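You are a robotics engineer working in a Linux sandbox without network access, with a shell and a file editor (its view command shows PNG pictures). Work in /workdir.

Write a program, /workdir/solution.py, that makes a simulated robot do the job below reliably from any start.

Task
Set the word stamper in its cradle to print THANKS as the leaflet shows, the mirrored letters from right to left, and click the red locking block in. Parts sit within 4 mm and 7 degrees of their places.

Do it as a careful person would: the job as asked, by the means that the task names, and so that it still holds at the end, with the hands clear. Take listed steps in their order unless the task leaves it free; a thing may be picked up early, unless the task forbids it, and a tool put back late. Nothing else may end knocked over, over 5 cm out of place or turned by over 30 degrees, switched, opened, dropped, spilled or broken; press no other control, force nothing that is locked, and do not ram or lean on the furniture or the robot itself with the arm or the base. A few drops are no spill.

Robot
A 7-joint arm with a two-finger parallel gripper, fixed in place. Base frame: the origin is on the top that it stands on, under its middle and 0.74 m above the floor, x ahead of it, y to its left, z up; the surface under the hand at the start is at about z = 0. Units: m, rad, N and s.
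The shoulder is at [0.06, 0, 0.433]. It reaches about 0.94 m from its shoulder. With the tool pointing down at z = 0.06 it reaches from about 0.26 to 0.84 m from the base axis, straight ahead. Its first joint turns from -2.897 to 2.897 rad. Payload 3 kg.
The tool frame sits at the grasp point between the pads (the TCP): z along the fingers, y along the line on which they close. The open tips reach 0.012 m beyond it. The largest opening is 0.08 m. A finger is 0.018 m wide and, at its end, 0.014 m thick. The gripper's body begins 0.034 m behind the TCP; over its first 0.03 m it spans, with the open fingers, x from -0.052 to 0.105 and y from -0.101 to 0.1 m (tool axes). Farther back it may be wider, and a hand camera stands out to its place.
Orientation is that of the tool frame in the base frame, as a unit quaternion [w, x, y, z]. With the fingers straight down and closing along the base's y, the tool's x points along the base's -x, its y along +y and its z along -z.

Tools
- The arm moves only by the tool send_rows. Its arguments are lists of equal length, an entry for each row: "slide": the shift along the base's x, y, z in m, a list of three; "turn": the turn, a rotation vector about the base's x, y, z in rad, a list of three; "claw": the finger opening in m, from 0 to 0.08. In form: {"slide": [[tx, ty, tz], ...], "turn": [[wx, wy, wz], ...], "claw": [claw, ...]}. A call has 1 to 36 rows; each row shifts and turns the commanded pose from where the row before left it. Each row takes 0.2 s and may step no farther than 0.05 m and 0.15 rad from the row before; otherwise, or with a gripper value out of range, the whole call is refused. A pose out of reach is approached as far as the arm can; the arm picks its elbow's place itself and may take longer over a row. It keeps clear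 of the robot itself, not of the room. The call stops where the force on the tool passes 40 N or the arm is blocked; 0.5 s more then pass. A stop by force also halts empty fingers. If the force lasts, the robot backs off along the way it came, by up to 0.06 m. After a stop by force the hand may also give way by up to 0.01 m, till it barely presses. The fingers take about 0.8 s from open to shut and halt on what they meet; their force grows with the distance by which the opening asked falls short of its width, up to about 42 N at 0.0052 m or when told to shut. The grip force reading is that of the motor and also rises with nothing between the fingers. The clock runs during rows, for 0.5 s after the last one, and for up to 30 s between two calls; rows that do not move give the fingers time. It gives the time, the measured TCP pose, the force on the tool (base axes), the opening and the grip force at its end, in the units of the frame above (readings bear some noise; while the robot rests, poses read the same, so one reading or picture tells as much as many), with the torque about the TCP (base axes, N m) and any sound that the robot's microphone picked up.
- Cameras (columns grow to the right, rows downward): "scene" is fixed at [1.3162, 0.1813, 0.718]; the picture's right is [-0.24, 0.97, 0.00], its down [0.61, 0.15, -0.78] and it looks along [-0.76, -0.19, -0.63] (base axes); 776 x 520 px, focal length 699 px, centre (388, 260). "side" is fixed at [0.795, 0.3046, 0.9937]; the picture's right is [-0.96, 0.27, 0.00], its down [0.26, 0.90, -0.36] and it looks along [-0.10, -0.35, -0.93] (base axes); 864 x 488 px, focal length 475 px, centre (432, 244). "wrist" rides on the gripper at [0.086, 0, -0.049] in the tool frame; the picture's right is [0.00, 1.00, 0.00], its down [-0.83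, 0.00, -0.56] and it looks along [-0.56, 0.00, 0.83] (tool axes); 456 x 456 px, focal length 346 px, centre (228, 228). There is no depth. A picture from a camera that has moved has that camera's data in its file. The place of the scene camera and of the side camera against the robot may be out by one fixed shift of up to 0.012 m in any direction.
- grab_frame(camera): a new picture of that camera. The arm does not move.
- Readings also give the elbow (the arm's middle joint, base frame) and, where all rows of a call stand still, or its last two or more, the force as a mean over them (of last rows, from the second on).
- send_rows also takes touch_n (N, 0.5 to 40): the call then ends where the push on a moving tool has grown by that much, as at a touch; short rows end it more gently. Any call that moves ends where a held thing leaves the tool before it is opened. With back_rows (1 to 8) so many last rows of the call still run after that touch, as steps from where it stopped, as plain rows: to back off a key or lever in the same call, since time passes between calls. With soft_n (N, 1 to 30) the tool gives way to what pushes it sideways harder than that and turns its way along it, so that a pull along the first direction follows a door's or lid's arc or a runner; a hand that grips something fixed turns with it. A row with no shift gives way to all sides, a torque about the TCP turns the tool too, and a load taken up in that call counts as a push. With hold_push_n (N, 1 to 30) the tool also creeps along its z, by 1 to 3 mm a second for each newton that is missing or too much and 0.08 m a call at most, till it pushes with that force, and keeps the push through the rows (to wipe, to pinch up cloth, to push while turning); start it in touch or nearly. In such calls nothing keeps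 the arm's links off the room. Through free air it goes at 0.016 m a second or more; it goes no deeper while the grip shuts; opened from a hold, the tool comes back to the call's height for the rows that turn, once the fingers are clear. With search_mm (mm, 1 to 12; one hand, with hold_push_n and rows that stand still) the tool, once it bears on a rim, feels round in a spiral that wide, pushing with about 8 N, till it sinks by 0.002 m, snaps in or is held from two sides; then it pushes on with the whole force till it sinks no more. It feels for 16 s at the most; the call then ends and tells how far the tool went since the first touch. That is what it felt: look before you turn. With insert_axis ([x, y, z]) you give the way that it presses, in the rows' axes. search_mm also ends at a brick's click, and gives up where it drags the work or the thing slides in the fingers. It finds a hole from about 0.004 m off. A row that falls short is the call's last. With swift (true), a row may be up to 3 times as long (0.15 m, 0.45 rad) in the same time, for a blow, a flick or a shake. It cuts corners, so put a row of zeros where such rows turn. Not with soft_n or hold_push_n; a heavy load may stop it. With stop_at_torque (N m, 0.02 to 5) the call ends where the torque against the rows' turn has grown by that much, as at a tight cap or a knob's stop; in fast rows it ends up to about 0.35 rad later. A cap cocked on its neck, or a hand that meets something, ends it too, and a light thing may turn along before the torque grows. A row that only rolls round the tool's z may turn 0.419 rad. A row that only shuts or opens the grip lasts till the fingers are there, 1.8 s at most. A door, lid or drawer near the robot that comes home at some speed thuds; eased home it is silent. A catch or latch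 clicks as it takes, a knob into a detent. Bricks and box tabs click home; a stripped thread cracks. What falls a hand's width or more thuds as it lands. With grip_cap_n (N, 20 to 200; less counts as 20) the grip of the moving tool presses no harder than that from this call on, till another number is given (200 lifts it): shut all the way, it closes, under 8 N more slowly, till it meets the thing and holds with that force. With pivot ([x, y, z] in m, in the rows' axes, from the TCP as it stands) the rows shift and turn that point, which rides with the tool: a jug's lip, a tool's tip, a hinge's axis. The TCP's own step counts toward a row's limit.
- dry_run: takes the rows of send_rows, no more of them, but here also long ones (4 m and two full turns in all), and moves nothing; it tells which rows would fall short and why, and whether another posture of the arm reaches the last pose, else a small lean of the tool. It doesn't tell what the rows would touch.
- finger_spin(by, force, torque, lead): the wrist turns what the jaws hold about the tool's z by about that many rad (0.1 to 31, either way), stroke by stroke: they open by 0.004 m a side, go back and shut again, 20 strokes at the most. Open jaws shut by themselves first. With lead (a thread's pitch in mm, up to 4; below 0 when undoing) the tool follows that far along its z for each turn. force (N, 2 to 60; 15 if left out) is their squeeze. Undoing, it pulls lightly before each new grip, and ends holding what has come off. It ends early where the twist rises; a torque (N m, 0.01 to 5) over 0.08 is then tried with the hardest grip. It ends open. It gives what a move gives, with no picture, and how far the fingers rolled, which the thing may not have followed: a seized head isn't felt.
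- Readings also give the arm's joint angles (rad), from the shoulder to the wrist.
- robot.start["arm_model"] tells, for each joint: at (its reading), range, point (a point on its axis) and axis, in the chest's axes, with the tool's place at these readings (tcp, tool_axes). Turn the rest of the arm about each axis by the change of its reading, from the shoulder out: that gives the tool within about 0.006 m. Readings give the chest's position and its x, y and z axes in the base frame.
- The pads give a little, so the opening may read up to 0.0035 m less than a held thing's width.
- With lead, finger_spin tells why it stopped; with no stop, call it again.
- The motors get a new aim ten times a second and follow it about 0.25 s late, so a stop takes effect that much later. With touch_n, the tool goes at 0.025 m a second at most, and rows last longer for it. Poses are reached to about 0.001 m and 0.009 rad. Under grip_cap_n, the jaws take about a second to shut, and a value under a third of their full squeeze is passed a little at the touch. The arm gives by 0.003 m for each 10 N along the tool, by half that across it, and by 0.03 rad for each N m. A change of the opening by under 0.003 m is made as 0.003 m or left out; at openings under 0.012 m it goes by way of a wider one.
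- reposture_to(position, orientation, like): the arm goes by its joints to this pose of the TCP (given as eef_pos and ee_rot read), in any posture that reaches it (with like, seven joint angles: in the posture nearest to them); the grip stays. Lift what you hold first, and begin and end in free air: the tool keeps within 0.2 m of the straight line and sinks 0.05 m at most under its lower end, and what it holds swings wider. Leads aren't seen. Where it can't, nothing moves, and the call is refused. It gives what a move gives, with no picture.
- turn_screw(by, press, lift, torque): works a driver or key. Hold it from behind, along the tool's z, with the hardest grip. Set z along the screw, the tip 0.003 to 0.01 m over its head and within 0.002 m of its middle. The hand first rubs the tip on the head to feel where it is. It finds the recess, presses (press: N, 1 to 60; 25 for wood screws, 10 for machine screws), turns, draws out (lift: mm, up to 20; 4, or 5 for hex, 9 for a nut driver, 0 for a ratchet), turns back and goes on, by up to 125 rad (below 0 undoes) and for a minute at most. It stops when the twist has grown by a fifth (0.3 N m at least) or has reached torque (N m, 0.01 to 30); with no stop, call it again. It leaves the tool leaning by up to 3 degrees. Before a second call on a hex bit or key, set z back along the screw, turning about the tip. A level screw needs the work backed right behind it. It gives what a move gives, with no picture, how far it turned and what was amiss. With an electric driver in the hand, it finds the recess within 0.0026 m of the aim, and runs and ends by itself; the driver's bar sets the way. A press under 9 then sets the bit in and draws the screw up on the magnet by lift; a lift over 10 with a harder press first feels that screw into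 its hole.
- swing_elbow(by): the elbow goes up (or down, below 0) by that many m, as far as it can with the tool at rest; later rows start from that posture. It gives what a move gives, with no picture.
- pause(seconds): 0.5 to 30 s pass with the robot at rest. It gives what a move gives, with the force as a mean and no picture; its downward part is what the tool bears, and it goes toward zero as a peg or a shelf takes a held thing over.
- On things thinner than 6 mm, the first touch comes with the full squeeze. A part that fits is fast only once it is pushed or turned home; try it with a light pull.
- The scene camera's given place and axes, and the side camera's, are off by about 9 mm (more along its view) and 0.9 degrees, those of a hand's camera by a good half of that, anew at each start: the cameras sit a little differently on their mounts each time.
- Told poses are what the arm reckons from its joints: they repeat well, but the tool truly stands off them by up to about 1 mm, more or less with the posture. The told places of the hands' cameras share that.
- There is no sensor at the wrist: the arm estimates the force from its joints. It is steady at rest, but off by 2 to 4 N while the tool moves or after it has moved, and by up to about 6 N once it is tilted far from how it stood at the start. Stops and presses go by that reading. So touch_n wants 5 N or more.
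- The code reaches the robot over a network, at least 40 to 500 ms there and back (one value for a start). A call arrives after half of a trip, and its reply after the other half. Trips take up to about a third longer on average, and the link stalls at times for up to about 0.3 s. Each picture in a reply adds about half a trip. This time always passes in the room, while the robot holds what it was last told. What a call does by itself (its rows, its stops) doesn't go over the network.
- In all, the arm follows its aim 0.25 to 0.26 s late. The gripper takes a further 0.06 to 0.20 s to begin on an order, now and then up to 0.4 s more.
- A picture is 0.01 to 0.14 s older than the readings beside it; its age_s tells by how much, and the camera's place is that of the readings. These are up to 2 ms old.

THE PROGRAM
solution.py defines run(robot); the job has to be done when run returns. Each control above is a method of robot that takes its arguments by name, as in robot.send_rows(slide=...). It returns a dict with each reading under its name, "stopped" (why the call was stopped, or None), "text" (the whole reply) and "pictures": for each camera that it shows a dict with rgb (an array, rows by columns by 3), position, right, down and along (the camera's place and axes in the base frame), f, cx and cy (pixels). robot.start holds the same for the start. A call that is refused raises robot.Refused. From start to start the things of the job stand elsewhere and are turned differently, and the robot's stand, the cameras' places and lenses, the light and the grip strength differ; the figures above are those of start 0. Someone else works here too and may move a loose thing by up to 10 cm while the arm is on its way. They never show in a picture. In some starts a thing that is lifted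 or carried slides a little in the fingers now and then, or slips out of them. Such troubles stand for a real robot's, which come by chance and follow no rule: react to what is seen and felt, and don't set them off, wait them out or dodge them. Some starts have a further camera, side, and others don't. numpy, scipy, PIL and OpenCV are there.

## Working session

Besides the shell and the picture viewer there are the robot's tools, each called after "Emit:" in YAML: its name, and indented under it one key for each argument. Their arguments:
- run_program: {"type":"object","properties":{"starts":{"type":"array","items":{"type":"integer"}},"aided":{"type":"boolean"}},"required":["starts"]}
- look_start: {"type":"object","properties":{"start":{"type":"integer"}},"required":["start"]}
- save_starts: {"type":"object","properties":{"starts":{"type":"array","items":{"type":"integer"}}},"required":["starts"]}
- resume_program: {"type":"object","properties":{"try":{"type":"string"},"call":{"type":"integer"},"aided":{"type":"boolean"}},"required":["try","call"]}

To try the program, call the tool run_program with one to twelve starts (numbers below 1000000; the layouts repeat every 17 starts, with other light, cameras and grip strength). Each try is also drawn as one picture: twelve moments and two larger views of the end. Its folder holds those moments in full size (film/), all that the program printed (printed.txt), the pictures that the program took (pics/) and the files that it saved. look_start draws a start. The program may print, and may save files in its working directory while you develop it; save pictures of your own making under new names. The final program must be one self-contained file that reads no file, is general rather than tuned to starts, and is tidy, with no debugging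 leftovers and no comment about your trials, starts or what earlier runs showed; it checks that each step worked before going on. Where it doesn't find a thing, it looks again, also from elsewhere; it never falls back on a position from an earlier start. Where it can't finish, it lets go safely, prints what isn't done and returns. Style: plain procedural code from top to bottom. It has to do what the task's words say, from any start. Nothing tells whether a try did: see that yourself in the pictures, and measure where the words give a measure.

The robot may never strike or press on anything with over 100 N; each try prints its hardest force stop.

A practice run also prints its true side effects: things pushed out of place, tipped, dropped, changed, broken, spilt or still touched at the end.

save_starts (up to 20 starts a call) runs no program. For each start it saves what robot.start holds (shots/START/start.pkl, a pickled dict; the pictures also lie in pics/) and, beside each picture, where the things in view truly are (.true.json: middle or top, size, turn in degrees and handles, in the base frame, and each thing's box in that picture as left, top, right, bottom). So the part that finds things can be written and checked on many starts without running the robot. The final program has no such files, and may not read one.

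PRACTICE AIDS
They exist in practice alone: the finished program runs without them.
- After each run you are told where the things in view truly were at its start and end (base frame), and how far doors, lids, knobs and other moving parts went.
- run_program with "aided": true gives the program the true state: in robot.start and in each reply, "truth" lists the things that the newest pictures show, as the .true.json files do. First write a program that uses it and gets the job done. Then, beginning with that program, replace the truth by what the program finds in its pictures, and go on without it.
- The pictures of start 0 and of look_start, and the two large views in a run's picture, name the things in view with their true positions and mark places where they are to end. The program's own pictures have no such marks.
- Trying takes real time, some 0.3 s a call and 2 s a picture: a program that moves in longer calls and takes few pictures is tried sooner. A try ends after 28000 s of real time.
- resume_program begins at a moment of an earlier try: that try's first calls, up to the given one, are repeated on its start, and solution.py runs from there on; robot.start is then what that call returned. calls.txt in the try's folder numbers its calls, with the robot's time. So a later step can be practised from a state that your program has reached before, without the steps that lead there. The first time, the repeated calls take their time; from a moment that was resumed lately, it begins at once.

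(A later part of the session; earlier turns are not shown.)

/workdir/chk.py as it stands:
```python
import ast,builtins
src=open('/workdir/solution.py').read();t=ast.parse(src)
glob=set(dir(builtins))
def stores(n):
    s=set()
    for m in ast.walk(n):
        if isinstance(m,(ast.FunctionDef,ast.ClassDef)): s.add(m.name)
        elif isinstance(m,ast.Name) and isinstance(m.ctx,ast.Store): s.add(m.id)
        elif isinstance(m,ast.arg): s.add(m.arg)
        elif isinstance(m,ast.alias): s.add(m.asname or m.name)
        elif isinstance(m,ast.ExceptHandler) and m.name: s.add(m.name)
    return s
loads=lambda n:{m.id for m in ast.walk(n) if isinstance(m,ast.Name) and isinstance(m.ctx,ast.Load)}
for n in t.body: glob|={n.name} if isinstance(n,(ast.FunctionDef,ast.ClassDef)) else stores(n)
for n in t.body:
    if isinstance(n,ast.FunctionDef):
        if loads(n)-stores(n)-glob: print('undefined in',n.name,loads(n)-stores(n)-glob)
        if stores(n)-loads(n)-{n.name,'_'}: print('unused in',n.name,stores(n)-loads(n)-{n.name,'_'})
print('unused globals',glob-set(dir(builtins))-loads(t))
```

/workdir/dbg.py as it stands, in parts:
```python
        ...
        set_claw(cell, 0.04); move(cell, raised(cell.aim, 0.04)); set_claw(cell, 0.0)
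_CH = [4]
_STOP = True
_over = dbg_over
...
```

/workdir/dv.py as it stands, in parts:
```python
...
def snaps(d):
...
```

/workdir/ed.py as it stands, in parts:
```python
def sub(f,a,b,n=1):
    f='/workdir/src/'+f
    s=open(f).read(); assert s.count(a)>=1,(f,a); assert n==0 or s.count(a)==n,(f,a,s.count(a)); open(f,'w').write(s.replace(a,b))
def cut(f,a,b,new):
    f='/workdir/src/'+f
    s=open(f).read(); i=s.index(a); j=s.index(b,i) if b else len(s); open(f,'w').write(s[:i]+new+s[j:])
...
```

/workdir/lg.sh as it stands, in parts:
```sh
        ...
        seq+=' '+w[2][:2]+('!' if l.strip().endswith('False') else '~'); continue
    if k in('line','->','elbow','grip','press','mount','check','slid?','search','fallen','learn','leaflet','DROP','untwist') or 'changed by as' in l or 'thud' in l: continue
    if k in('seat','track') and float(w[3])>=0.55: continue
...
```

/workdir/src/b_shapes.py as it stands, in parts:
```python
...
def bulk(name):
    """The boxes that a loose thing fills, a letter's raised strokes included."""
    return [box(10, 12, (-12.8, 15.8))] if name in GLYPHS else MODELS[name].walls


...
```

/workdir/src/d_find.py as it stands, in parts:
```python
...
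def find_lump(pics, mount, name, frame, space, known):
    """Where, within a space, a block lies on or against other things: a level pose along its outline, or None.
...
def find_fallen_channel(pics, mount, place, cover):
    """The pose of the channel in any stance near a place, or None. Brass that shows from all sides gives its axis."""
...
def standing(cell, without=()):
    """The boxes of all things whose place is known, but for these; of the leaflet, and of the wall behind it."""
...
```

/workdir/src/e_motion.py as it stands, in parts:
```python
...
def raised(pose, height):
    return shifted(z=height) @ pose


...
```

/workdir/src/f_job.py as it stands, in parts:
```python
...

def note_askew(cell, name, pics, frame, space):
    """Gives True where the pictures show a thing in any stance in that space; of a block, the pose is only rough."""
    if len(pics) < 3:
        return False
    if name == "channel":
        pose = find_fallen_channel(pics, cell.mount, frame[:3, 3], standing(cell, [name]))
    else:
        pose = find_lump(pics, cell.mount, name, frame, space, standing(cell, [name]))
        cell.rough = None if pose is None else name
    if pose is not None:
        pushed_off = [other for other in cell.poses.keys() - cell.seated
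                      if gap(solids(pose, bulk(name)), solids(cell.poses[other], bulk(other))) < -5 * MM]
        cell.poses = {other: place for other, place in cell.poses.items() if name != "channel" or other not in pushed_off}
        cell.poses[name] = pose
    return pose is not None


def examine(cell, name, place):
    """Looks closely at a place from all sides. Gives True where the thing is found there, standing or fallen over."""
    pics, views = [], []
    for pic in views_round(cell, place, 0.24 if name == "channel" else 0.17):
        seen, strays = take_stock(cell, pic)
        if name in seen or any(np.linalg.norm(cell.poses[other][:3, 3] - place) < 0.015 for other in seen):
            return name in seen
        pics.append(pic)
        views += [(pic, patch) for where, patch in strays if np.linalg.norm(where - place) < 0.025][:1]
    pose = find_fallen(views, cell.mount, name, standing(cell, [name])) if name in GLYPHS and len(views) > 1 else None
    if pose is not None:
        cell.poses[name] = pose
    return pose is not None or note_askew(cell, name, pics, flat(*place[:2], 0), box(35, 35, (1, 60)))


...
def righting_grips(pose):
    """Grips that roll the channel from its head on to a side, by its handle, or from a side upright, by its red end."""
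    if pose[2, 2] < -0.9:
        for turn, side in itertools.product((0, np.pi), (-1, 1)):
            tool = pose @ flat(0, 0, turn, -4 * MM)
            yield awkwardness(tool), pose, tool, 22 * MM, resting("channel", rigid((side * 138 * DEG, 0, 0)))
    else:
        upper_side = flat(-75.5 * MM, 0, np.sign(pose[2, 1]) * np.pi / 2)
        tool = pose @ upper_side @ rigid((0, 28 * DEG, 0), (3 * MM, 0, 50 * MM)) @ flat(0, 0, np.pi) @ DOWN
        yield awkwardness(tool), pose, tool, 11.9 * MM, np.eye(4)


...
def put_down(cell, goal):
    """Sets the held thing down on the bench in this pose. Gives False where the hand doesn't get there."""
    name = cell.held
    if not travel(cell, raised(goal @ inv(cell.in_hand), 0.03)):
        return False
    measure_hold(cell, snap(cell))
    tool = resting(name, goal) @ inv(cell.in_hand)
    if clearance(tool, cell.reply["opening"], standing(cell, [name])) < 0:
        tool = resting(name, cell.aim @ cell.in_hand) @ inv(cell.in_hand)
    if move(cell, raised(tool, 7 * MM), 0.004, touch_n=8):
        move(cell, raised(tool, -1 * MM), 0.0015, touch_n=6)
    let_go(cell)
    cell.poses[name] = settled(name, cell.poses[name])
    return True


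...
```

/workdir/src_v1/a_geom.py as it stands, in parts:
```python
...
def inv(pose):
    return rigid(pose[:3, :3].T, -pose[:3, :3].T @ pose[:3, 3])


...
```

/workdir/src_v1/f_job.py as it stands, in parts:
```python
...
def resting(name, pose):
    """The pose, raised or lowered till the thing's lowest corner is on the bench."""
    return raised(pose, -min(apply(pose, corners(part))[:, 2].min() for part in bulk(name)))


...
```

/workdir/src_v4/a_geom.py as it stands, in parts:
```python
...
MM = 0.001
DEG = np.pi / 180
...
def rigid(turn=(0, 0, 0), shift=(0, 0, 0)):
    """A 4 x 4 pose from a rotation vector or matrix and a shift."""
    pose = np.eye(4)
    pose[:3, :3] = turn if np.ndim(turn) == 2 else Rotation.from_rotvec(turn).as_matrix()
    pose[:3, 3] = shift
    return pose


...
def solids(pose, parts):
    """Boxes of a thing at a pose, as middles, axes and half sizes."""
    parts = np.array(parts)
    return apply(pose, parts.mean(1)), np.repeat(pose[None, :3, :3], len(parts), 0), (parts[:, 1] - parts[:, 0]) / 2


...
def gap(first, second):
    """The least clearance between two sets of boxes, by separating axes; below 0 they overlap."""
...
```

```bash
cd /workdir; sed -i "s/'learn','leaflet'/'learn','wood','leaflet'/" lg.sh; for d in runs/021*; do echo == $d; grep -e FORCED -e fallen -e "plan" -e "NO GRIP" -e short $d/log.txt | sed 's/(array.*array/ /; s/\[0\.[0-9 .]*\]  /../; s/0\.04679*[0-9]*//' | cut -c1-120; done
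```

```text
== runs/021_start12
[11] plan channel  [ 0.1   0.76  0.04  0.   -0.    0.18]  False
[14] FORCED channel [-48.6  -1.8  32.9 -10.9   0.9  -9.4]
[19] fallen channel 14357 ..([0.   , 0.017, 1.   ]))
[19] plan channel  [-0.06  0.63  0.07 -0.02  0.   -0.  ]  [ 0.17  0.59  0.04 -0.   -0.   -0.  ]
[23] plan channel  [ 0.17  0.59  0.04  0.   -0.    0.  ]  False
[26] FORCED channel [-55.5  -1.   32.4   5.6   1.3  25.2]
[31] fallen channel 1153 ..([ 0.001, -0.037, -0.999]))
[31] plan channel  [-0.21  0.7   0.05 -0.03 -0.02  0.74] 0.036 [ 0.18  0.59  0.05 -0.73  0.   -0.  ]
[39] fallen channel 1355 ..([-0.001, -0.01 , -1.   ]))
[39] plan channel  [-0.25  0.66  0.05 -0.01 -0.01  0.76] 0.036 [ 0.18  0.59  0.05 -0.73  0.   -0.  ]
[43] plan channel  [ 0.13  0.59  0.05 -0.    0.    0.04] 0.036 [ 0.18  0.59  0.05 -0.73  0.   -0.  ]
[50] fallen channel 6562 ..([-0.002, -0.98 ,  0.197]))
[50] plan channel  [ 0.14  0.66  0.02  0.88  0.05 -1.51] 0.0259 [0.22 0.51 0.05 0.49 0.   1.58]
[54] plan channel  [0.22 0.59 0.04 0.   0.   3.14]  False
[57] FORCED channel [-48.6  -1.8  32.9 -10.9   0.9  -9.4]
[62] fallen channel 13533 ..([ 0.   , -0.007,  1.   ]))
[62] plan channel  [-0.08  0.65  0.07  0.01  0.    0.09]  [ 0.17  0.59  0.04  0.   -0.    0.  ]
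[66] plan channel  [ 0.17  0.59  0.04  0.   -0.    0.  ]  False
[69] FORCED channel [-47.4   6.4  35.9  -6.6   2.  -33.3]
[74] fallen channel 10818 ..([0.   , 0.002, 1.   ]))
[74] plan channel  [-0.07  0.64  0.07 -0.    0.   -0.5 ]  [ 0.17  0.59  0.04 -0.   -0.   -0.  ]
[78] short stopped in row 6: the force on the tool changed by as much as was aske [ 0.2 -0.2 -1.9 -0.   0.  -0.1] [-0.9,
[78] plan channel  [0.17 0.59 0.04 0.   0.   0.  ]  False
== runs/021_start18
[11] plan channel  [ 0.8   0.75  0.04  0.   -0.   -0.37]  False
[14] FORCED channel [-48.6  -1.8  32.9 -10.9   0.9  -9.4]
[19] fallen channel 14631 ..([0.001, 0.018, 1.   ]))
[19] plan channel  [ 0.7   0.55  0.07 -0.02  0.   -0.01]  [ 0.98  0.59  0.04 -0.   -0.   -0.  ]
[23] plan channel  [ 0.98  0.59  0.04  0.   -0.   -0.  ]  False
[26] FORCED channel [-62.   16.4  33.3  -3.5   0.2  -6.8]
[31] fallen channel 4815 ..([ 0.486, -0.11 ,  0.867]))
[31] plan channel  [0.67 0.61 0.06 0.11 0.03 0.29]  [ 0.98  0.59  0.04 -0.01  0.51  3.17]
[35] short stopped in row 6: the force on the tool changed by as much as was aske [-0.7  0.2 -2.  -0.1  0.2  0.3] [0.1, 
[35] plan channel  [ 0.98  0.59  0.04 -0.   -0.    3.17]  False
[38] FORCED channel [-48.6  -1.8  32.9 -10.9   0.9  -9.4]
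[43] fallen channel 14619 ..([-0.   ,  0.007,  1.   ]))
[43] plan channel  [ 0.7   0.56  0.07 -0.01  0.   -0.05]  [ 0.98  0.59  0.04 -0.    0.    0.  ]
[47] plan channel  [ 0.98  0.59  0.04  0.    0.   -0.  ]  False
[50] FORCED channel [63.9 12.3 32.5 -8.6 -1.7 22.8]
[55] fallen channel 10588 ..([-0.   ,  0.009,  1.   ]))
[55] plan channel  [ 0.64  0.45  0.07 -0.01 -0.    0.5 ]  [ 0.98  0.59  0.04 -0.    0.    0.  ]
[59] plan channel  [ 0.98  0.59  0.04  0.    0.   -0.  ]  False
== runs/021_start7
[11] plan channel  [-1.26  0.67  0.04 -0.   -0.   -1.69]  False
[14] FORCED channel [-48.6  -1.8  32.9 -10.9   0.9  -9.4]
[19] fallen channel 13042 ..([0.007, 0.001, 1.   ]))
[19] plan channel  [-1.    0.62  0.07 -0.   -0.    0.05]  [-0.68  0.59  0.04 -0.   -0.01 -0.  ]
[23] plan channel  [-0.68  0.59  0.04  0.    0.    0.  ]  False
[26] FORCED channel [-10.2  32.   34.6   2.7  -1.1 -44.4]
[31] fallen channel 4051 ..([ 0.002, -0.977,  0.211]))
[31] plan channel  [-1.17  0.59  0.02 -0.21  0.02 -0.07] 0.052 [-0.62  0.61  0.02 -0.18 -0.   -0.  ]
[35] short stopped in row 6: the force on the tool changed by as much as was aske [ 0.8 -0.5 -2.1  0.2 -0.1  0. ] [1.1, 
[35] plan channel  [-0.67  0.67  0.02  0.9   0.04 -1.53] 0.0259 [-0.63  0.51  0.05  0.49  0.    1.58]
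[44] fallen channel 4770 ..([-0.   , -0.981,  0.196]))
[44] plan channel  [-0.61  0.55  0.02 -0.39  0.79  0.45] 0.0259 [-0.68  0.51  0.05  0.49  0.    1.58]
[48] plan channel  [-0.68  0.59  0.04  0.    0.    3.14]  False
[51] FORCED channel [-48.6  -1.8  32.9 -10.9   0.9  -9.4]
[56] fallen channel 12990 ..([0.005, 0.013, 1.   ]))
[56] plan channel  [-1.    0.62  0.07 -0.01 -0.    0.08]  [-0.68  0.59  0.04 -0.   -0.   -0.  ]
[60] short stopped in row 6: the force on the tool changed by as much as was aske [ 0.1  0.4 -2.2 -0.1  0.  -0.1] [-0.4,
[60] plan channel  [-0.68  0.59  0.04  0.    0.    0.  ]  False
[63] FORCED channel [-33.5   6.6  31.2  19.5   3.5  20.4]
[68] fallen channel 10573 ..([0.006, 0.014, 1.   ]))
[68] plan channel  [-1.03  0.61  0.07 -0.01 -0.01  0.57]  [-0.68  0.59  0.04 -0.   -0.01 -0.  ]
[72] short stopped in row 6: the force on the tool changed by as much as was aske [ 0.  -0.2 -2.1  0.2 -0.1 -0.1] [-0.3,
[72] plan channel  [-0.68  0.59  0.04  0.   -0.    0.  ]  False
```

```bash
cd /workdir; cat > e2.py <<'E'
from ed import *
cut(J,'def note_askew','def examine(','''def note_askew(cell, name, pics, frame, space):
    """Gives True where the pictures show a thing in any stance in that space; of a block, the pose is only rough."""
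    if len(pics) < 3:
        return False
    if name == "channel":
        pose = find_fallen_channel(pics, cell.mount, frame[:3, 3], standing(cell, [name]))
    else:
        pose = find_lump(pics, cell.mount, name, frame, space, standing(cell, [name]))
    if pose is None:
        return False
    if name == "channel":
        cell.poses = {other: place for other, place in cell.poses.items()
                      if gap(solids(pose, bulk(name)), solids(place, bulk(other))) > -5 * MM}
    cell.poses[name], cell.rough = pose, None if name == "channel" else name
    return True


''')
sub(J,'resting("channel", rigid((side * 138 * DEG, 0, 0)))','raised(resting("channel", rigid((side * 131 * DEG, 0, 0))), 14 * MM)')
sub(J,'tool = resting(name, goal) @ inv(cell.in_hand)','tool = goal @ inv(cell.in_hand)')
E
python e2.py; sed -i 's/^_CH = \[4\]/_CH = [0]/; s/^_STOP = True/_STOP = False/' dbg.py; python build.py; python chk.py; grep -n "resting(name" src/f_job.py
```

```text
1777 lines
unused in blobs {'count'}
unused in dbg_drop {'cell'}
unused globals {'_LOG', 'run', 'time'}
321:            tipped = resting(name, rigid((0, tip * DEG, 0)) @ inv(frame) @ pose)
509:        tool = resting(name, cell.aim @ cell.in_hand) @ inv(cell.in_hand)
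528:    move(cell, resting(name, cell.aim @ cell.in_hand) @ inv(cell.in_hand), 0.005, touch_n=6)
```

Emit:
run_program:
  starts: [35,39,41,42,45,50]
  aided: true

```text
start 35: the program ran to its end; ended at 722 s after 440 calls; force stops 0; side effects: none; picture: runs/022_start35/film.png
truly, at the start (base frame, m): stamper channel middle [0.584, 0.536, 0.022], turned -155.0 degrees; letter t block middle [0.5, 0.168, 0.014], turned -96.0 degrees; letter h block middle [0.459, 0.194, 0.014], turned -8.0 degrees; letter a block middle [0.685, 0.392, 0.014], turned -174.0 degrees; letter n block middle [0.471, 0.137, 0.014], turned -134.0 degrees; letter k block middle [0.251, 0.224, 0.014], turned 163.0 degrees; letter s block middle [0.348, 0.173, 0.014], turned 42.0 degrees; locking block middle [0.579, 0.311, 0.008], turned -108.0 degrees; letter y block middle [0.269, 0.156, 0.014], turned 50.0 degrees; stamper cradle middle [0.456, 0.322, 0.015], turned -135.0 degrees; letter r block middle [0.272, 0.067, 0.014], turned -130.0 degrees
truly, at the end (base frame, m): stamper channel middle [0.458, 0.325, 0.034], turned -134.0 degrees; letter t block middle [0.414, 0.28, 0.06], turned -134.0 degrees; letter h block middle [0.428, 0.294, 0.06], turned -134.0 degrees; letter a block middle [0.442, 0.309, 0.06], turned -134.0 degrees; letter n block middle [0.456, 0.323, 0.06], turned 46.0 degrees; letter k block middle [0.469, 0.337, 0.06], turned -134.0 degrees; letter s block middle [0.483, 0.352, 0.06], turned -134.0 degrees; locking block middle [0.497, 0.366, 0.058], turned -134.0 degrees; stamper cradle middle [0.455, 0.322, 0.015], turned -135.0 degrees; letter y block middle [0.269, 0.156, 0.014], turned 50.0 degrees; letter e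 block middle [0.668, 0.449, 0.014], turned -135.0 degrees; letter r block middle [0.272, 0.067, 0.014], turned -130.0 degrees; stamper leaflet middle [0.665, 0.045, 0.133], turned -126.0 degrees
Done: the stamper is set to print THANKS and the locking block has clicked in.

start 39: the program ran to its end; ended at 688 s after 437 calls; force stops 0; side effects: none; picture: runs/022_start39/film.png
truly, at the start (base frame, m): stamper channel middle [0.597, 0.617, 0.022], turned 20.0 degrees; letter t block middle [0.436, 0.251, 0.014], turned -47.0 degrees; letter h block middle [0.508, 0.231, 0.014], turned -82.0 degrees; letter a block middle [0.649, 0.449, 0.014], turned 112.0 degrees; letter n block middle [0.375, 0.086, 0.014], turned -83.0 degrees; letter k block middle [0.539, 0.279, 0.014], turned 117.0 degrees; letter s block middle [0.615, 0.301, 0.014], turned -15.0 degrees; locking block middle [0.709, 0.357, 0.008], turned -43.0 degrees; letter y block middle [0.339, 0.226, 0.014], turned 50.0 degrees
truly, at the end (base frame, m): stamper channel middle [0.529, 0.395, 0.034], turned -134.0 degrees; letter t block middle [0.485, 0.35, 0.06], turned -134.0 degrees; letter h block middle [0.499, 0.364, 0.06], turned 46.0 degrees; letter a block middle [0.513, 0.379, 0.06], turned -134.0 degrees; letter n block middle [0.527, 0.393, 0.06], turned 46.0 degrees; letter k block middle [0.541, 0.407, 0.06], turned -134.0 degrees; letter s block middle [0.555, 0.422, 0.06], turned -134.0 degrees; locking block middle [0.569, 0.436, 0.058], turned -134.0 degrees; stamper cradle middle [0.527, 0.393, 0.015], turned -135.0 degrees; letter y block middle [0.339, 0.226, 0.014], turned 50.0 degrees; letter e block middle [0.739, 0.52, 0.014], turned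 -135.0 degrees; letter r block middle [0.343, 0.138, 0.014], turned -130.0 degrees; stamper leaflet middle [0.68, 0.085, 0.133], turned -128.0 degrees
Done: the stamper is set to print THANKS and the locking block has clicked in.

start 41: the program ran to its end; ended at 746 s after 446 calls; force stops 0; side effects: none; picture: runs/022_start41/film.png
truly, at the start (base frame, m): stamper channel middle [0.264, -0.638, 0.022], turned 11.0 degrees; letter t block middle [0.145, -0.574, 0.014], turned -70.0 degrees; letter h block middle [0.364, -0.353, 0.014], turned -4.0 degrees; letter a block middle [0.53, -0.518, 0.014], turned -123.0 degrees; letter n block middle [0.174, -0.244, 0.014], turned -41.0 degrees; letter k block middle [0.381, -0.264, 0.014], turned -111.0 degrees; letter s block middle [0.165, -0.528, 0.014], turned -41.0 degrees; locking block middle [0.436, -0.629, 0.008], turned -159.0 degrees; stamper cradle middle [0.357, -0.491, 0.015], turned 135.0 degrees; letter y block middle [0.191, -0.304, 0.014], turned -40.0 degrees
truly, at the end (base frame, m): stamper channel middle [0.359, -0.494, 0.034], turned 135.0 degrees; letter t block middle [0.314, -0.45, 0.06], turned 135.0 degrees; letter h block middle [0.328, -0.464, 0.06], turned -45.0 degrees; letter a block middle [0.342, -0.478, 0.06], turned 135.0 degrees; letter n block middle [0.357, -0.492, 0.06], turned 135.0 degrees; letter k block middle [0.371, -0.506, 0.06], turned 135.0 degrees; letter s block middle [0.385, -0.52, 0.06], turned 135.0 degrees; locking block middle [0.399, -0.534, 0.058], turned -45.0 degrees; stamper cradle middle [0.357, -0.491, 0.015], turned 135.0 degrees; letter y block middle [0.191, -0.304, 0.014], turned -40.0 degrees; letter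 e block middle [0.485, -0.703, 0.014], turned 135.0 degrees; letter r block middle [0.103, -0.308, 0.014], turned 140.0 degrees; stamper leaflet middle [0.126, -0.774, 0.133], turned 133.0 degrees
Done: the stamper is set to print THANKS and the locking block has clicked in.

start 42: the program ran to its end; ended at 706 s after 490 calls; force stops 0; side effects: none; picture: runs/022_start42/film.png
truly, at the start (base frame, m): stamper channel middle [0.854, -0.044, 0.022], turned -135.0 degrees; letter t block middle [0.388, -0.219, 0.014], turned -109.0 degrees; letter h block middle [0.472, 0.039, 0.014], turned 157.0 degrees; letter a block middle [0.755, -0.148, 0.014], turned -150.0 degrees; letter n block middle [0.479, -0.176, 0.014], turned 159.0 degrees; letter k block middle [0.555, 0.026, 0.014], turned -169.0 degrees; letter s block middle [0.624, -0.172, 0.014], turned -160.0 degrees; locking block middle [0.705, -0.237, 0.008], turned 124.0 degrees
truly, at the end (base frame, m): stamper channel middle [0.603, -0.095, 0.034], turned -179.0 degrees; letter t block middle [0.54, -0.096, 0.06], turned -179.0 degrees; letter h block middle [0.56, -0.095, 0.06], turned 1.0 degrees; letter a block middle [0.58, -0.095, 0.06], turned -179.0 degrees; letter n block middle [0.6, -0.094, 0.06], turned -179.0 degrees; letter k block middle [0.62, -0.094, 0.06], turned -179.0 degrees; letter s block middle [0.64, -0.094, 0.06], turned -179.0 degrees; locking block middle [0.66, -0.094, 0.058], turned -179.0 degrees; stamper cradle middle [0.6, -0.095, 0.015], turned -180.0 degrees; letter y block middle [0.35, -0.08, 0.014], turned 5.0 degrees; stamper leaflet middle [0.58, -0.397, 0.133], turned 172.0 degrees; letter e block middle [0.84, -0.155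, 0.014], turned 180.0 degrees; letter r block middle [0.29, -0.145, 0.014], turned -175.0 degrees
Done: the stamper is set to print THANKS and the locking block has clicked in.

start 45: the program ran to its end; ended at 591 s after 375 calls; force stops 0; side effects: none; picture: runs/022_start45/film.png
truly, at the start (base frame, m): stamper channel middle [0.685, 0.058, 0.022], turned -147.0 degrees; letter t block middle [0.382, -0.228, 0.014], turned 18.0 degrees; letter h block middle [0.405, -0.077, 0.014], turned 27.0 degrees; letter a block middle [0.664, -0.118, 0.014], turned 159.0 degrees; letter n block middle [0.293, -0.131, 0.014], turned 43.0 degrees; letter k block middle [0.409, -0.012, 0.014], turned 101.0 degrees; letter s block middle [0.485, -0.212, 0.014], turned -141.0 degrees; locking block middle [0.545, -0.185, 0.008], turned -26.0 degrees; stamper cradle middle [0.55, -0.095, 0.015], turned 180.0 degrees; letter y block middle [0.3, -0.08, 0.014], turned 5.0 degrees; stamper leaflet middle [0.61, -0.383, 0.133], turned 174.0 degrees; letter r block middle [0.24, -0.145, 0.014], turned -175.0 degrees; letter e block middle [0.79, -0.155, 0.014], turned 180.0 degrees
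truly, at the end (base frame, m): stamper channel middle [0.553, -0.096, 0.034], turned -180.0 degrees; letter t block middle [0.49, -0.096, 0.06], turned 180.0 degrees; letter h block middle [0.51, -0.096, 0.06], turned 180.0 degrees; letter a block middle [0.53, -0.096, 0.06], turned -180.0 degrees; letter n block middle [0.55, -0.096, 0.06], turned -180.0 degrees; letter k block middle [0.57, -0.096, 0.06], turned -180.0 degrees; letter s block middle [0.591, -0.096, 0.06], turned 0.0 degrees; locking block middle [0.61, -0.095, 0.058], turned -179.0 degrees; stamper cradle middle [0.55, -0.095, 0.015], turned -180.0 degrees; letter y block middle [0.3, -0.08, 0.014], turned 5.0 degrees; stamper leaflet middle [0.61, -0.383, 0.133], turned 174.0 degrees; letter e block middle [0.79, -0.155, 0.014], turned 180.0 degrees; letter r block middle [0.24, -0.145, 0.014], turned -175.0 degrees
Done: the stamper is set to print THANKS and the locking block has clicked in.

start 50: the program ran to its end; ended at 568 s after 375 calls; force stops 0; side effects: none; picture: runs/022_start50/film.png
truly, at the start (base frame, m): stamper channel middle [0.108, 0.74, 0.022], turned -140.0 degrees; letter t block middle [0.329, 0.388, 0.014], turned 7.0 degrees; letter h block middle [0.159, 0.381, 0.014], turned -175.0 degrees; letter a block middle [0.285, 0.683, 0.014], turned 14.0 degrees; letter n block middle [0.321, 0.263, 0.014], turned 20.0 degrees; letter k block middle [0.057, 0.399, 0.014], turned -65.0 degrees; letter s block middle [0.361, 0.53, 0.014], turned 125.0 degrees; locking block middle [0.305, 0.57, 0.008], turned 85.0 degrees; letter y block middle [0.18, 0.3, 0.014], turned 95.0 degrees; stamper cradle middle [0.195, 0.55, 0.015], turned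 -90.0 degrees; letter r block middle [0.245, 0.24, 0.014], turned -85.0 degrees
truly, at the end (base frame, m): stamper channel middle [0.195, 0.553, 0.034], turned -90.0 degrees; letter t block middle [0.196, 0.49, 0.06], turned -90.0 degrees; letter h block middle [0.196, 0.51, 0.06], turned -90.0 degrees; letter a block middle [0.196, 0.53, 0.06], turned -90.0 degrees; letter n block middle [0.196, 0.55, 0.06], turned -90.0 degrees; letter k block middle [0.195, 0.57, 0.06], turned -90.0 degrees; letter s block middle [0.195, 0.59, 0.06], turned -90.0 degrees; locking block middle [0.195, 0.61, 0.058], turned -89.0 degrees; stamper cradle middle [0.195, 0.55, 0.015], turned -90.0 degrees; letter y block middle [0.18, 0.3, 0.014], turned 95.0 degrees; letter e block middle [0.255, 0.79, 0.014], turned -90.0 degrees; letter r block middle [0.245, 0.24, 0.014], turned -85.0 degrees; stamper leaflet middle [0.525, 0.47, 0.133], turned -84.0 degrees
Done: the stamper is set to print THANKS and the locking block has clicked in.
```

```bash
cd /workdir; N=12 ./lg.sh runs/022*; python - <<'E'
import json,glob,numpy as np
nd=0
for d in sorted(glob.glob('runs/*')):
    try: S=[json.loads(l) for l in open(d+'/snaps.jsonl')]
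    except: continue
    first={};last={}
    for s in S:
        for t in s.get('truth') or []:
            if t['name'] in('letter r block','letter y block','letter e block','stamper cradle','stamper leaflet'): first.setdefault(t['name'],t);last[t['name']]=t
    n=open(d+'/log.txt').read().count('DROP');nd+=n
    for k in first:
        m=np.linalg.norm(np.array(first[k]['centre'])-last[k]['centre'])*1000;a=(first[k]['yaw']-last[k]['yaw']+180)%360-180
        if m>2.5 or abs(a)>2: print(d,n,k,round(m),a,last[k].get('tilt'))
print(nd)
E
```

```text
== runs/022_start35
 ch! T~ T! H! A! N! K! S! lo~ lo~ lo! <noclick> lo~ lo~ lo~ lo! <snap>
[90] END 721.5
== runs/022_start39
 ch! T! H! A! N! K! S! lo~ lo~ <rolled> lo~ lo! <noclick> lo~ lo~ lo~ lo! <snap>
[16] home False [ 0.5 0. 0.6 -0.2 0.2 -0.4] [-0.8, 1.4, -1.8]
[35] seated channel False [-0. 0.6 -0.2 -0. -0. 0.3]
[89] END 687.7
== runs/022_start41
 ch! T~ T! H~ H! A! N~ N! K! S! S! lo~ lo~ <rolled> lo~ <DROP> lo~ lo~ <rolled> lo~ lo! <snap>
[60] track S 0.0 [-4.2 -2.4 0. -0. 0. -0.3]
[60] LOST S
[95] END 745.7
== runs/022_start42
 ch! T! H! A~ A~ A~ A! N~ N! K! S~ S! lo~ lo~ <rolled> lo~ lo! <noclick> lo~ lo~ lo~ lo! <snap>
[102] END 705.9
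== runs/022_start45
 ch! T~ T! H! A! N~ N! K! S~ S! lo~ lo~ <rolled> lo~ lo! <snap>
[15] seat cradle 0.54 [ 0.6 -0.4 -0. 0. 0. 0.3]
[81] END 590.8
== runs/022_start50
 ch! T! H~ H! A! N! K~ K! S~ S! lo~ lo~ lo! <snap>
[15] seat cradle 0.46 [ 1. 0.2 -0. -0. 0. -0.1]
[79] END 568.4
runs/013_start4 3 stamper cradle 4 0.0 0
runs/013_start9 0 stamper leaflet 23 -3.0 0
runs/018_start9 11 letter y block 408 147.0 90
91
```

```bash
cd /workdir; grep -v -e "elbow" -e "\->" -e "  line" -e learn -e slid -e check -e wood runs/022_start42/log.txt | awk '/plan A/{f=1} f' | head -30 | cut -c1-170; python - <<'E'
import json
prev=None
for l in open('/workdir/runs/013_start9/snaps.jsonl'):
    s=json.loads(l)
    for t in s['truth'] or []:
        if t['name']=='stamper leaflet' and t['centre']!=prev: print(s['n'],t);prev=t['centre']
E
grep -n "short" runs/013_start9/log.txt | cut -c1-200 | head -5; grep -B3 -A8 "seated channel False" runs/022_start39/log.txt | cut -c1-150
```

```text
[29] plan A  [-0.21  0.71  0.02  0.    0.    0.73] 0.029 [ 0.13  0.62  0.02 -0.    0.   -0.  ]
[30] plan A  [-0.28  0.75  0.02  0.    0.    0.79] 0.038 [ 0.13  0.62  0.02  0.    0.   -0.  ]
[31] plan A  [-0.29  0.76  0.02  0.    0.    0.81] 0.038 [ 0.13  0.62  0.02  0.   -0.    0.  ]
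[33] track A 0.68 [-0.4  0.3  0.   0.  -0.   0.7]
[33] track A 0.78 [ 0.3 -0.2  0.   0.  -0.  -0.6]
[33] grip A 0.0232 31.2 [1.7, 1.3, -0.2] [-0.1 -0.8 -0.7  0.  -0.1 -0.1]
[35] hold A 0.89 [-0.  0.  0. -0. -0. -0.]
[35] plan A  [ 0.13  0.62  0.02 -0.   -0.    3.14] 0.038 False
[37] track A 0.86 [ 0.1 -0.1  0.  -0.  -0.  -0.2]
[37] track A 0.89 [-0.1  0.   0.  -0.  -0.   0.1]
[37] grip A 0.0234 31.0 [1.3, -1.4, 1.2] [0.  0.5 0.4 0.3 0.  0. ]
[39] hold A 0.87 [ 0.1 -0.  -0.  -0.  -0.   0. ]
[39] seat channel 0.73 False [ 0.   0.5  0.5  0.   0.  -0. ]
[40] hold A 0.88 [ 0.1 -0.  -0.  -0.  -0.  -0. ]
[40] seat channel 0.81 False [-0.  -0.1  0.1 -0.   0.  -0. ]
[40] down True [ 0.6  0.2  1.9 -0.  -0.  -0.3] [2.1, 0.0, -1.9]
[40] home True [ 0.6  0.1 -0.7 -0.   0.1 -0.2] [1.0, -1.0, 0.0]
[41] seat cradle 0.89 [-0.1  0.1 -0.   0.  -0.   0. ]
[41] seat channel 0.74 True [-0.1 -0.2 -0.6  0.  -0.   0. ]
[41]    seated channel True [ 1.2 -0.2 -0.3  0.  -0.   0.1]
[41] plan N  [-0.4   0.45  0.02 -0.    0.    1.63] 0.034 [ 0.13  0.62  0.02  0.    0.   -0.  ]
[43] track N 0.83 [ 0.2  0.3  0.   0.  -0.  -0.1]
[43] track N 0.86 [-0.1 -0.2  0.   0.  -0.   0.1]
[43] grip N 0.0193 31.2 [-0.3, -0.2, 1.5] [ 0.1 -0.4  0.   0.   0.2  0. ]
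[45] hold N 0.75 [-0. -0.  0. -0. -0. -0.]
[45] plan N  [ 0.12  0.62  0.02  0.   -0.    1.57] 0.038 False
[47] track N 0.81 [ 0.2 -0.2  0.   0.   0.  -0.1]
[47] track N 0.85 [-0.1  0.1  0.   0.   0.   0.1]
[47] grip N 0.0232 30.8 [0.3, 0.8, 1.2] [ 0.2  0.3  0.  -0.   0.2 -0.1]
[49] hold N 0.64 [-0.  0.  0. -0.  0.  0.]
3 {'name': 'stamper leaflet', 'centre': [0.727, -0.226, 0.133], 'size': [0.42, 0.193, 0.265], 'yaw': 178.0, 'tilt': 0, 'foot_top_z': [0.0, 0.265]}
39 {'name': 'stamper leaflet', 'centre': [0.72, -0.246, 0.133], 'size': [0.42, 0.193, 0.265], 'yaw': -179.0, 'tilt': 0, 'foot_top_z': [0.0, 0.265]}
42 {'name': 'stamper leaflet', 'centre': [0.721, -0.248, 0.133], 'size': [0.42, 0.193, 0.265], 'yaw': -179.0, 'tilt': 0, 'foot_top_z': [0.0, 0.265]}
167:[69] short stopped in row 6: the force on the tool changed by as much as was aske [ 1.3  0.4 -0.9  0.1  0.2  0.1] [-1.3, -0.6, -0.7] [0.367, 0.775, -0.236, 2.004, 0.414, 0.412, -0.176]
169:[69] short stopped in row 3: the force on the tool changed by as much as was aske [ 1.3  0.3 -2.5  0.1  0.4  0.1] [-2.7, -0.6, 1.1] [0.367, 0.778, -0.236, 1.997, 0.412, 0.421, -0.175]
[35]    check A A 0.89 [0. 1.]
[35]    check H H 0.85 [0. 0.]
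[35]    check T T 0.88 [1. 1.]
[35]    seated channel False [-0.   0.6 -0.2 -0.  -0.   0.3]
[35] elbow [1.072, 0.984, -0.513, 1.374, 0.417, 1.356, -0.22] 247.8
[35]    -> [0.845, 0.915, -0.199, 1.384, 0.157, 1.309, -0.084] 249.2 [-0.3 -0.8 -0.2 -0.   0.   0.2] None
[36] seat cradle 0.9 [ 1.1  0.3  0.  -0.  -0.  -0.1]
[36] seat channel 0.75 True [ 0.4  0.4  0.1 -0.   0.  -0.2]
[36]    seated channel True [-0.7  0.6 -0.1 -0.1  0.   0.1]
[36] plan N  [ 0.26  0.33  0.02 -0.    0.    1.49] 0.038 False
[37]    line [-0.2 -0.4 -0.4 -0.2  0.2 -0.3]
[38] track N 0.76 [ 0.3  0.1  0.  -0.  -0.  -0.5]
```

```bash
cd /workdir && ls && wc -l src/*.py dbg.py solution.py && cat build.py && cat dbg.py
```

```text
base0.py
build.py
callof.sh
chk.py
collect.py
dbg.py
dev0.py
dv.py
e1.py
e2.py
ed.py
endtruth.py
lg.sh
meas.py
mont.py
pics
reads.pkl
rect.pkl
runs
shots
solution.py
solution_dbg.py
src
src_v1
src_v2
src_v3
src_v4
start0
t1.py
t10.py
t11.py
t12.py
t13.py
t14.py
t15.py
t16.py
t17.py
t18.py
t19.py
t2.py
t20.py
t21.py
t22.py
t23.py
t24.py
t25.py
t26.py
t27.py
t28.py
t29.py
t3.py
t30.py
t31.py
t32.py
t33.py
t34.py
t35.py
t36.py
t37.py
t38.py
t39.py
t4.py
t40.py
t5.py
t6.py
t7.py
t8.py
t9.py
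v
    86 src/a_geom.py
   137 src/b_shapes.py
   238 src/c_vision.py
   296 src/d_find.py
   247 src/e_motion.py
   728 src/f_job.py
    45 dbg.py
  1777 solution.py
  3554 total
import glob,sys,re
s=''.join(open(f).read() for f in sorted(glob.glob('/workdir/src/[a-z]_*.py')))
if 'final' in sys.argv:
    s=''.join(l for l in s.splitlines(True) if not l.strip().startswith('dbg'))
    assert 'dbg' not in s
else: s+=open('/workdir/dbg.py').read()
compile(s,'solution.py','exec')
open('/workdir/solution.py','w').write(s);print(len(s.splitlines()),'lines')


import json, time
_LOG = []
def v6(T): return np.r_[T[:3,3]*1000,rotvec(T)/DEG].round(1)
_N = [0]
def dbg(*a):
    with np.printoptions(precision=3, suppress=True, linewidth=250):
        with open('log.txt', 'a') as f: print(f'[{_N[0]}]', *a, file=f)
def dbg_truth(cell, reply):
    _N[0] += 1
    if _N[0] > 330: raise Trouble('debug limit')
    with open('snaps.jsonl', 'a') as f:
        print(json.dumps(dict(n=_N[0], time=reply.get('time'), opening=cell.reply['opening'], held=cell.held, in_hand=None if cell.in_hand is None else cell.in_hand.tolist(),
              mount=cell.mount.tolist(), cradle=None if cell.cradle is None else cell.cradle.tolist(), leaflet=None if cell.leaflet is None else cell.leaflet.tolist(),
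              seated=sorted(cell.seated), poses={k: v.tolist() for k, v in cell.poses.items()}, truth=reply.get('truth'), joints=cell.reply['joint angles'])), file=f)
def dbg_drop(cell):
    pass
_DROPS = dict(zip(WORD + 'L', [0] * 7))
_RNG = np.random.default_rng()
_FORCE = 0
def dbg_over(cell):
    k = 'L' if cell.held == 'lock' else cell.held
    if k not in _DROPS or _DROPS[k] >= _FORCE * 2 or _DROPS[k] and _RNG.random() < 0.5: 
        _DROPS[k] = 9
        return
    _DROPS[k] += 1
    off = flat(_RNG.uniform(-15, 30) * MM, _RNG.normal(0, 7) * MM, _RNG.normal(0, 15) * DEG, (10 + _RNG.uniform(24, 40)) * MM)
    if travel(cell, seat_of(cell, cell.held) @ off @ inv(cell.in_hand)):
        dbg('FORCED', cell.held, v6(off))
        set_claw(cell, 0.04); move(cell, raised(cell.aim, 0.04)); set_claw(cell, 0.0)
_CH = [0]
_STOP = False
_over = dbg_over
def dbg_over(cell):
    if cell.held != 'channel': return _over(cell)
    if _CH[0] <= 0: return
    _CH[0] -= 1
    off = flat(_RNG.uniform(-80, 80) * MM, _RNG.normal(0, 15) * MM, _RNG.normal(0, 20) * DEG, _RNG.uniform(30, 40) * MM) @ rigid((_RNG.normal(0, 8) * DEG, 0, 0))
    if _CH[0] in (3, 1): off = rigid(np.array([-10.9, 0.9, -9.4]) * DEG, np.array([-48.6, -1.8, 32.9]) * MM)
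    if travel(cell, seat_of(cell, cell.held) @ off @ inv(cell.in_hand)):
        dbg('FORCED', cell.held, v6(off))
        set_claw(cell, 0.05); move(cell, raised(cell.aim, 0.06)); set_claw(cell, 0.0)
def dbg_stop(cell):
    if _STOP: review(cell); raise Trouble('stop')
```

```bash
cd /workdir && cat src/a_geom.py src/b_shapes.py
```

```text
import itertools
from types import SimpleNamespace

import cv2
import numpy as np
from numpy.linalg import inv
from scipy.ndimage import uniform_filter
from scipy.optimize import least_squares
from scipy.spatial.transform import Rotation

MM = 0.001
DEG = np.pi / 180
UP = np.array([0.0, 0.0, 1.0])


# ---------------------------------------------------------------- geometry

def rigid(turn=(0, 0, 0), shift=(0, 0, 0)):
    """A 4 x 4 pose from a rotation vector or matrix and a shift."""
    pose = np.eye(4)
    pose[:3, :3] = turn if np.ndim(turn) == 2 else Rotation.from_rotvec(turn).as_matrix()
    pose[:3, 3] = shift
    return pose


def shifted(x=0.0, y=0.0, z=0.0):
    return rigid(shift=(x, y, z))


def flat(x, y, yaw, z=0.0):
    return rigid((0, 0, yaw), (x, y, z))


def apply(pose, points):
    return np.asarray(points, float) @ pose[:3, :3].T + pose[:3, 3]


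def rotvec(pose):
    return Rotation.from_matrix(pose[:3, :3]).as_rotvec()


def angle_between(a, b):
    return np.linalg.norm(rotvec(inv(a) @ b))


def distance(a, b):
    return np.linalg.norm(a[:3, 3] - b[:3, 3])


def heading(pose):
    return np.arctan2(pose[1, 0], pose[0, 0])


def wrap(angle, middle=0.0):
    return (angle - middle + np.pi) % (2 * np.pi) - np.pi + middle


def box(x, y, z):
    """Low and high corner, in m, from extents in mm; one number stands for plus and minus that much."""
    return np.array([e if np.ndim(e) else (-e, e) for e in (x, y, z)], float).T * MM


def corners(part):
    return np.array(list(itertools.product(*part.T)))


def solids(pose, parts):
    """Boxes of a thing at a pose, as middles, axes and half sizes."""
    parts = np.array(parts)
    return apply(pose, parts.mean(1)), np.repeat(pose[None, :3, :3], len(parts), 0), (parts[:, 1] - parts[:, 0]) / 2


def joined(groups):
    return tuple(np.concatenate(column) for column in zip(*groups))


def gap(first, second):
    """The least clearance between two sets of boxes, by separating axes; below 0 they overlap."""
    (c1, r1, h1), (c2, r2, h2) = first, second
    i, j = np.indices((len(c1), len(c2))).reshape(2, -1)
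    a, b = r1[i].transpose(0, 2, 1), r2[j].transpose(0, 2, 1)
    axes = np.concatenate([a, b, np.cross(a[:, :, None], b[:, None]).reshape(-1, 9, 3)], 1)
    length = np.linalg.norm(axes, axis=2)
    apart = (np.abs(axes @ (c2[j] - c1[i])[:, :, None]) - np.abs(axes @ r1[i]) @ h1[i][:, :, None]
             - np.abs(axes @ r2[j]) @ h2[j][:, :, None])[:, :, 0]
    return np.where(length > 1e-3, apart / np.maximum(length, 1e-3), -1).max(1).min()


def crossings(points, eye, boxes):
    """Where the line from each point (0) to the eye (1) enters and leaves each box."""
    middle, axes, half = boxes
    start = np.einsum("nmi,mij->nmj", points[:, None] - middle, axes)
    ray = np.einsum("mi,mij->mj", eye - middle, axes) - start + 1e-12
    one, other = (0.05 * MM - half - start) / ray, (half - 0.05 * MM - start) / ray
    return np.minimum(one, other).max(2), np.maximum(one, other).min(2)


def hidden(points, eye, boxes):
    """Which points the boxes hide from the eye."""
    enter, leave = crossings(points, eye, boxes)
    return ((enter < leave) & (leave > 0) & (enter < 1)).any(1)


# ---------------------------------------------------------------- the things and the hand

def shape(parts, hollow=None, bevel=0.0, spacing=1.0):
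    """A thing made of boxes, the last of them with a hollow open to the top, and points along its edges."""
    rows = []
    for part in parts + ([] if hollow is None else [hollow]):
        for along, sides in itertools.product(range(3), itertools.product((0, 1), repeat=2)):
            across = [axis for axis in range(3) if axis != along]
            faces = np.eye(3)[across] * (2 * np.array(sides) - 1)[:, None] * (part is not hollow)
            for step in np.arange(part[0, along] + 1.5 * MM, part[1, along] - 1.4 * MM, spacing * MM):
                point = np.full(3, step)
                point[across] = part[sides, across]
                rows.append((point, np.eye(3)[along], faces))
    walls = list(parts)
    if hollow is not None:
        whole = walls.pop()
        for axis, side in ((0, 0), (0, 1), (1, 0), (1, 1), (2, 0)):
            wall = whole.copy()
            wall[1 - side, axis] = hollow[side, axis]
            if wall[1, axis] > wall[0, axis]:
                walls.append(wall)
    points, tangents, faces = map(np.array, zip(*rows))
    return SimpleNamespace(parts=parts, walls=walls, points=points, tangents=tangents, faces=faces, bevel=bevel * MM)


SLOT = box(51.5, 12, (12, 30))
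TROUGH = box(69.6, 12.6, (34, 44))
RED_END = box((-80, -76), 12, (44, 44))
CRADLE = shape([box(82, 36, (2, 12)), box(66, 24, (12, 30))], SLOT, spacing=2)
CHANNEL = shape([box(50, 11, (0, 30)), box((-81.5, -73.5), 16.4, (30, 44)), box(73.5, 16.4, (30, 44))], TROUGH,
                bevel=0.3, spacing=1.5)
HANDLE_SAG = 10.2 * DEG
LOCK = shape([box(8, 11.8, 11.8)], bevel=1.0, spacing=0.7)
LETTER = shape([box(10.1, 12.1, 12.8)], bevel=0.8, spacing=0.7)
LEAFLET = shape([box(210, (0, 2), (0, 297))], spacing=5)
LEAFLET_LEAN = rigid((-27 * DEG, 0, 0))

WORD = "THANKS"
ORDER = ["channel", *WORD, "lock"]
SAME_UPSIDE_DOWN = "HNS"
GLYPH_FACE = shifted(z=0.0143)
STROKES = {
    "T": [[-6.3, 8.3, 6.3, 8.3], [0, 8.3, 0, -8.3]],
    "H": [[-6.3, 8.3, -6.3, -8.3], [6.3, 8.3, 6.3, -8.3], [-6.3, 0, 6.3, 0]],
    "A": [[-6.3, -8.3, 0, 8.3, 6.3, -8.3], [-4, -2.3, 4, -2.3]],
    "N": [[-6.3, 8.3, -6.3, -8.3, 6.3, 8.3, 6.3, -8.3]],
    "K": [[6.3, 8.3, 6.3, -8.3], [-5.8, 8.3, 6.3, -1.8], [1.7, 2, -6.3, -8.3]],
    "S": [[-5.3, 5.7, -2.8, 7.8, 0, 8.3, 3.2, 7.6, 5.3, 5.2, 5.1, 2.6, 2.8, 0.7,
           -2.8, -0.7, -5.1, -2.6, -5.3, -5.2, -3.2, -7.6, 0, -8.3, 2.8, -7.8, 5.3, -5.7]],
    "R": [[6, -8.3, 6, 8.3, -2, 8.3, -5, 6.8, -5.8, 3.8, -4.8, 0.8, -2, -0.5, 6, -0.5], [0.5, -0.5, -6.2, -8.3]],
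    "Y": [[-6.3, 8.3, 0, 0, 6.3, 8.3], [0, 0, 0, -8.3]],
    "E": [[-6, 8.3, 5.5, 8.3, 5.5, -8.3, -6, -8.3], [5.5, 0, -3.5, 0]],
}


def glyph(strokes):
    """A letter's face at one pixel to the mm, rows along its y."""
    face = np.full((230, 190), 255, np.uint8)
    cv2.polylines(face, [np.int32(np.reshape(line, (-1, 2)) * 10 + (95, 115)) for line in strokes], False, 0, 37)
    return cv2.GaussianBlur(cv2.resize(np.float32(face), (19, 23), interpolation=cv2.INTER_AREA), (0, 0), 0.6)


GLYPHS = {name: glyph(strokes) for name, strokes in STROKES.items()}
MODELS = {"channel": CHANNEL, "lock": LOCK, **dict.fromkeys(GLYPHS, LETTER)}


def bulk(name):
    """The boxes that a loose thing fills, a letter's raised strokes included."""
    return [box(10, 12, (-12.8, 15.8))] if name in GLYPHS else MODELS[name].walls


def body(name):
    """The box by which a thing is held."""
    return CHANNEL.parts[-1] if name == "channel" else bulk(name)[0]


def squared(name, pose, direction):
    """The pose, turned about the thing's body till the nearest of its axes lies along the direction."""
    axis = max([*pose[:3, :3].T, *-pose[:3, :3].T], key=lambda axis: axis @ direction)
    middle = apply(pose, body(name).mean(0))
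    return rigid(Rotation.align_vectors([direction], [axis])[0].as_matrix(), middle) @ shifted(*-middle) @ pose


def resting(name, pose):
    """The pose, raised or lowered till the thing's lowest corner is on the bench."""
    return shifted(z=-min(apply(pose, corners(part))[:, 2].min() for part in bulk(name))) @ pose


def settled(name, pose):
    """The pose into which a thing sinks from this one on the bench; the channel on its side sags on to its handle."""
    pose = squared(name, pose, UP)
    return resting(name, pose @ rigid((-HANDLE_SAG * pose[2, 1] * (name == "channel"), 0, 0)))


HALF_TURNS = [np.eye(4)] + [rigid(np.pi * axis) for axis in np.eye(3)[::-1]]
QUARTER_ROLL = rigid((np.pi / 2, 0, 0))


def alike(name):
    """The turns after which a thing looks the same; the lock's width and height differ too little to be seen."""
    if name == "lock":
        return HALF_TURNS + [turn @ QUARTER_ROLL for turn in HALF_TURNS]
    return HALF_TURNS[:2 if name in SAME_UPSIDE_DOWN else 1]


def nearest_like(name, pose, before):
    """Of the poses that look the same as this one, the one that is turned least from before."""
    return min((pose @ same for same in alike(name)), key=lambda option: angle_between(option, before))


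DOWN = rigid((0, np.pi, 0))
CAMERA = rigid((0, -0.5979, 0), (0.086, 0, -0.049)) @ flat(0, 0, np.pi / 2)
HAND = [box(30, 104, (-120, -35)), box((-55, -30), 25, (-88, -45)), box((70, 108), 18, (-90, -48)),
        box((30, 80), 8, (-100, -75)), box(50, 50, (-270, -110)), box(75, 75, (-165, -115))]


def fingers(opening):
    inner = opening / 2 / MM
    return [box(x, sorted((side * (inner + near), side * (inner + far))), z) for side in (-1, 1)
            for x, near, far, z in ((9.3, 0, 14.5, (-8, 12)), (10, 4, 21, (-16, -8)), (11, 6, 28, (-36, -16)))]
```

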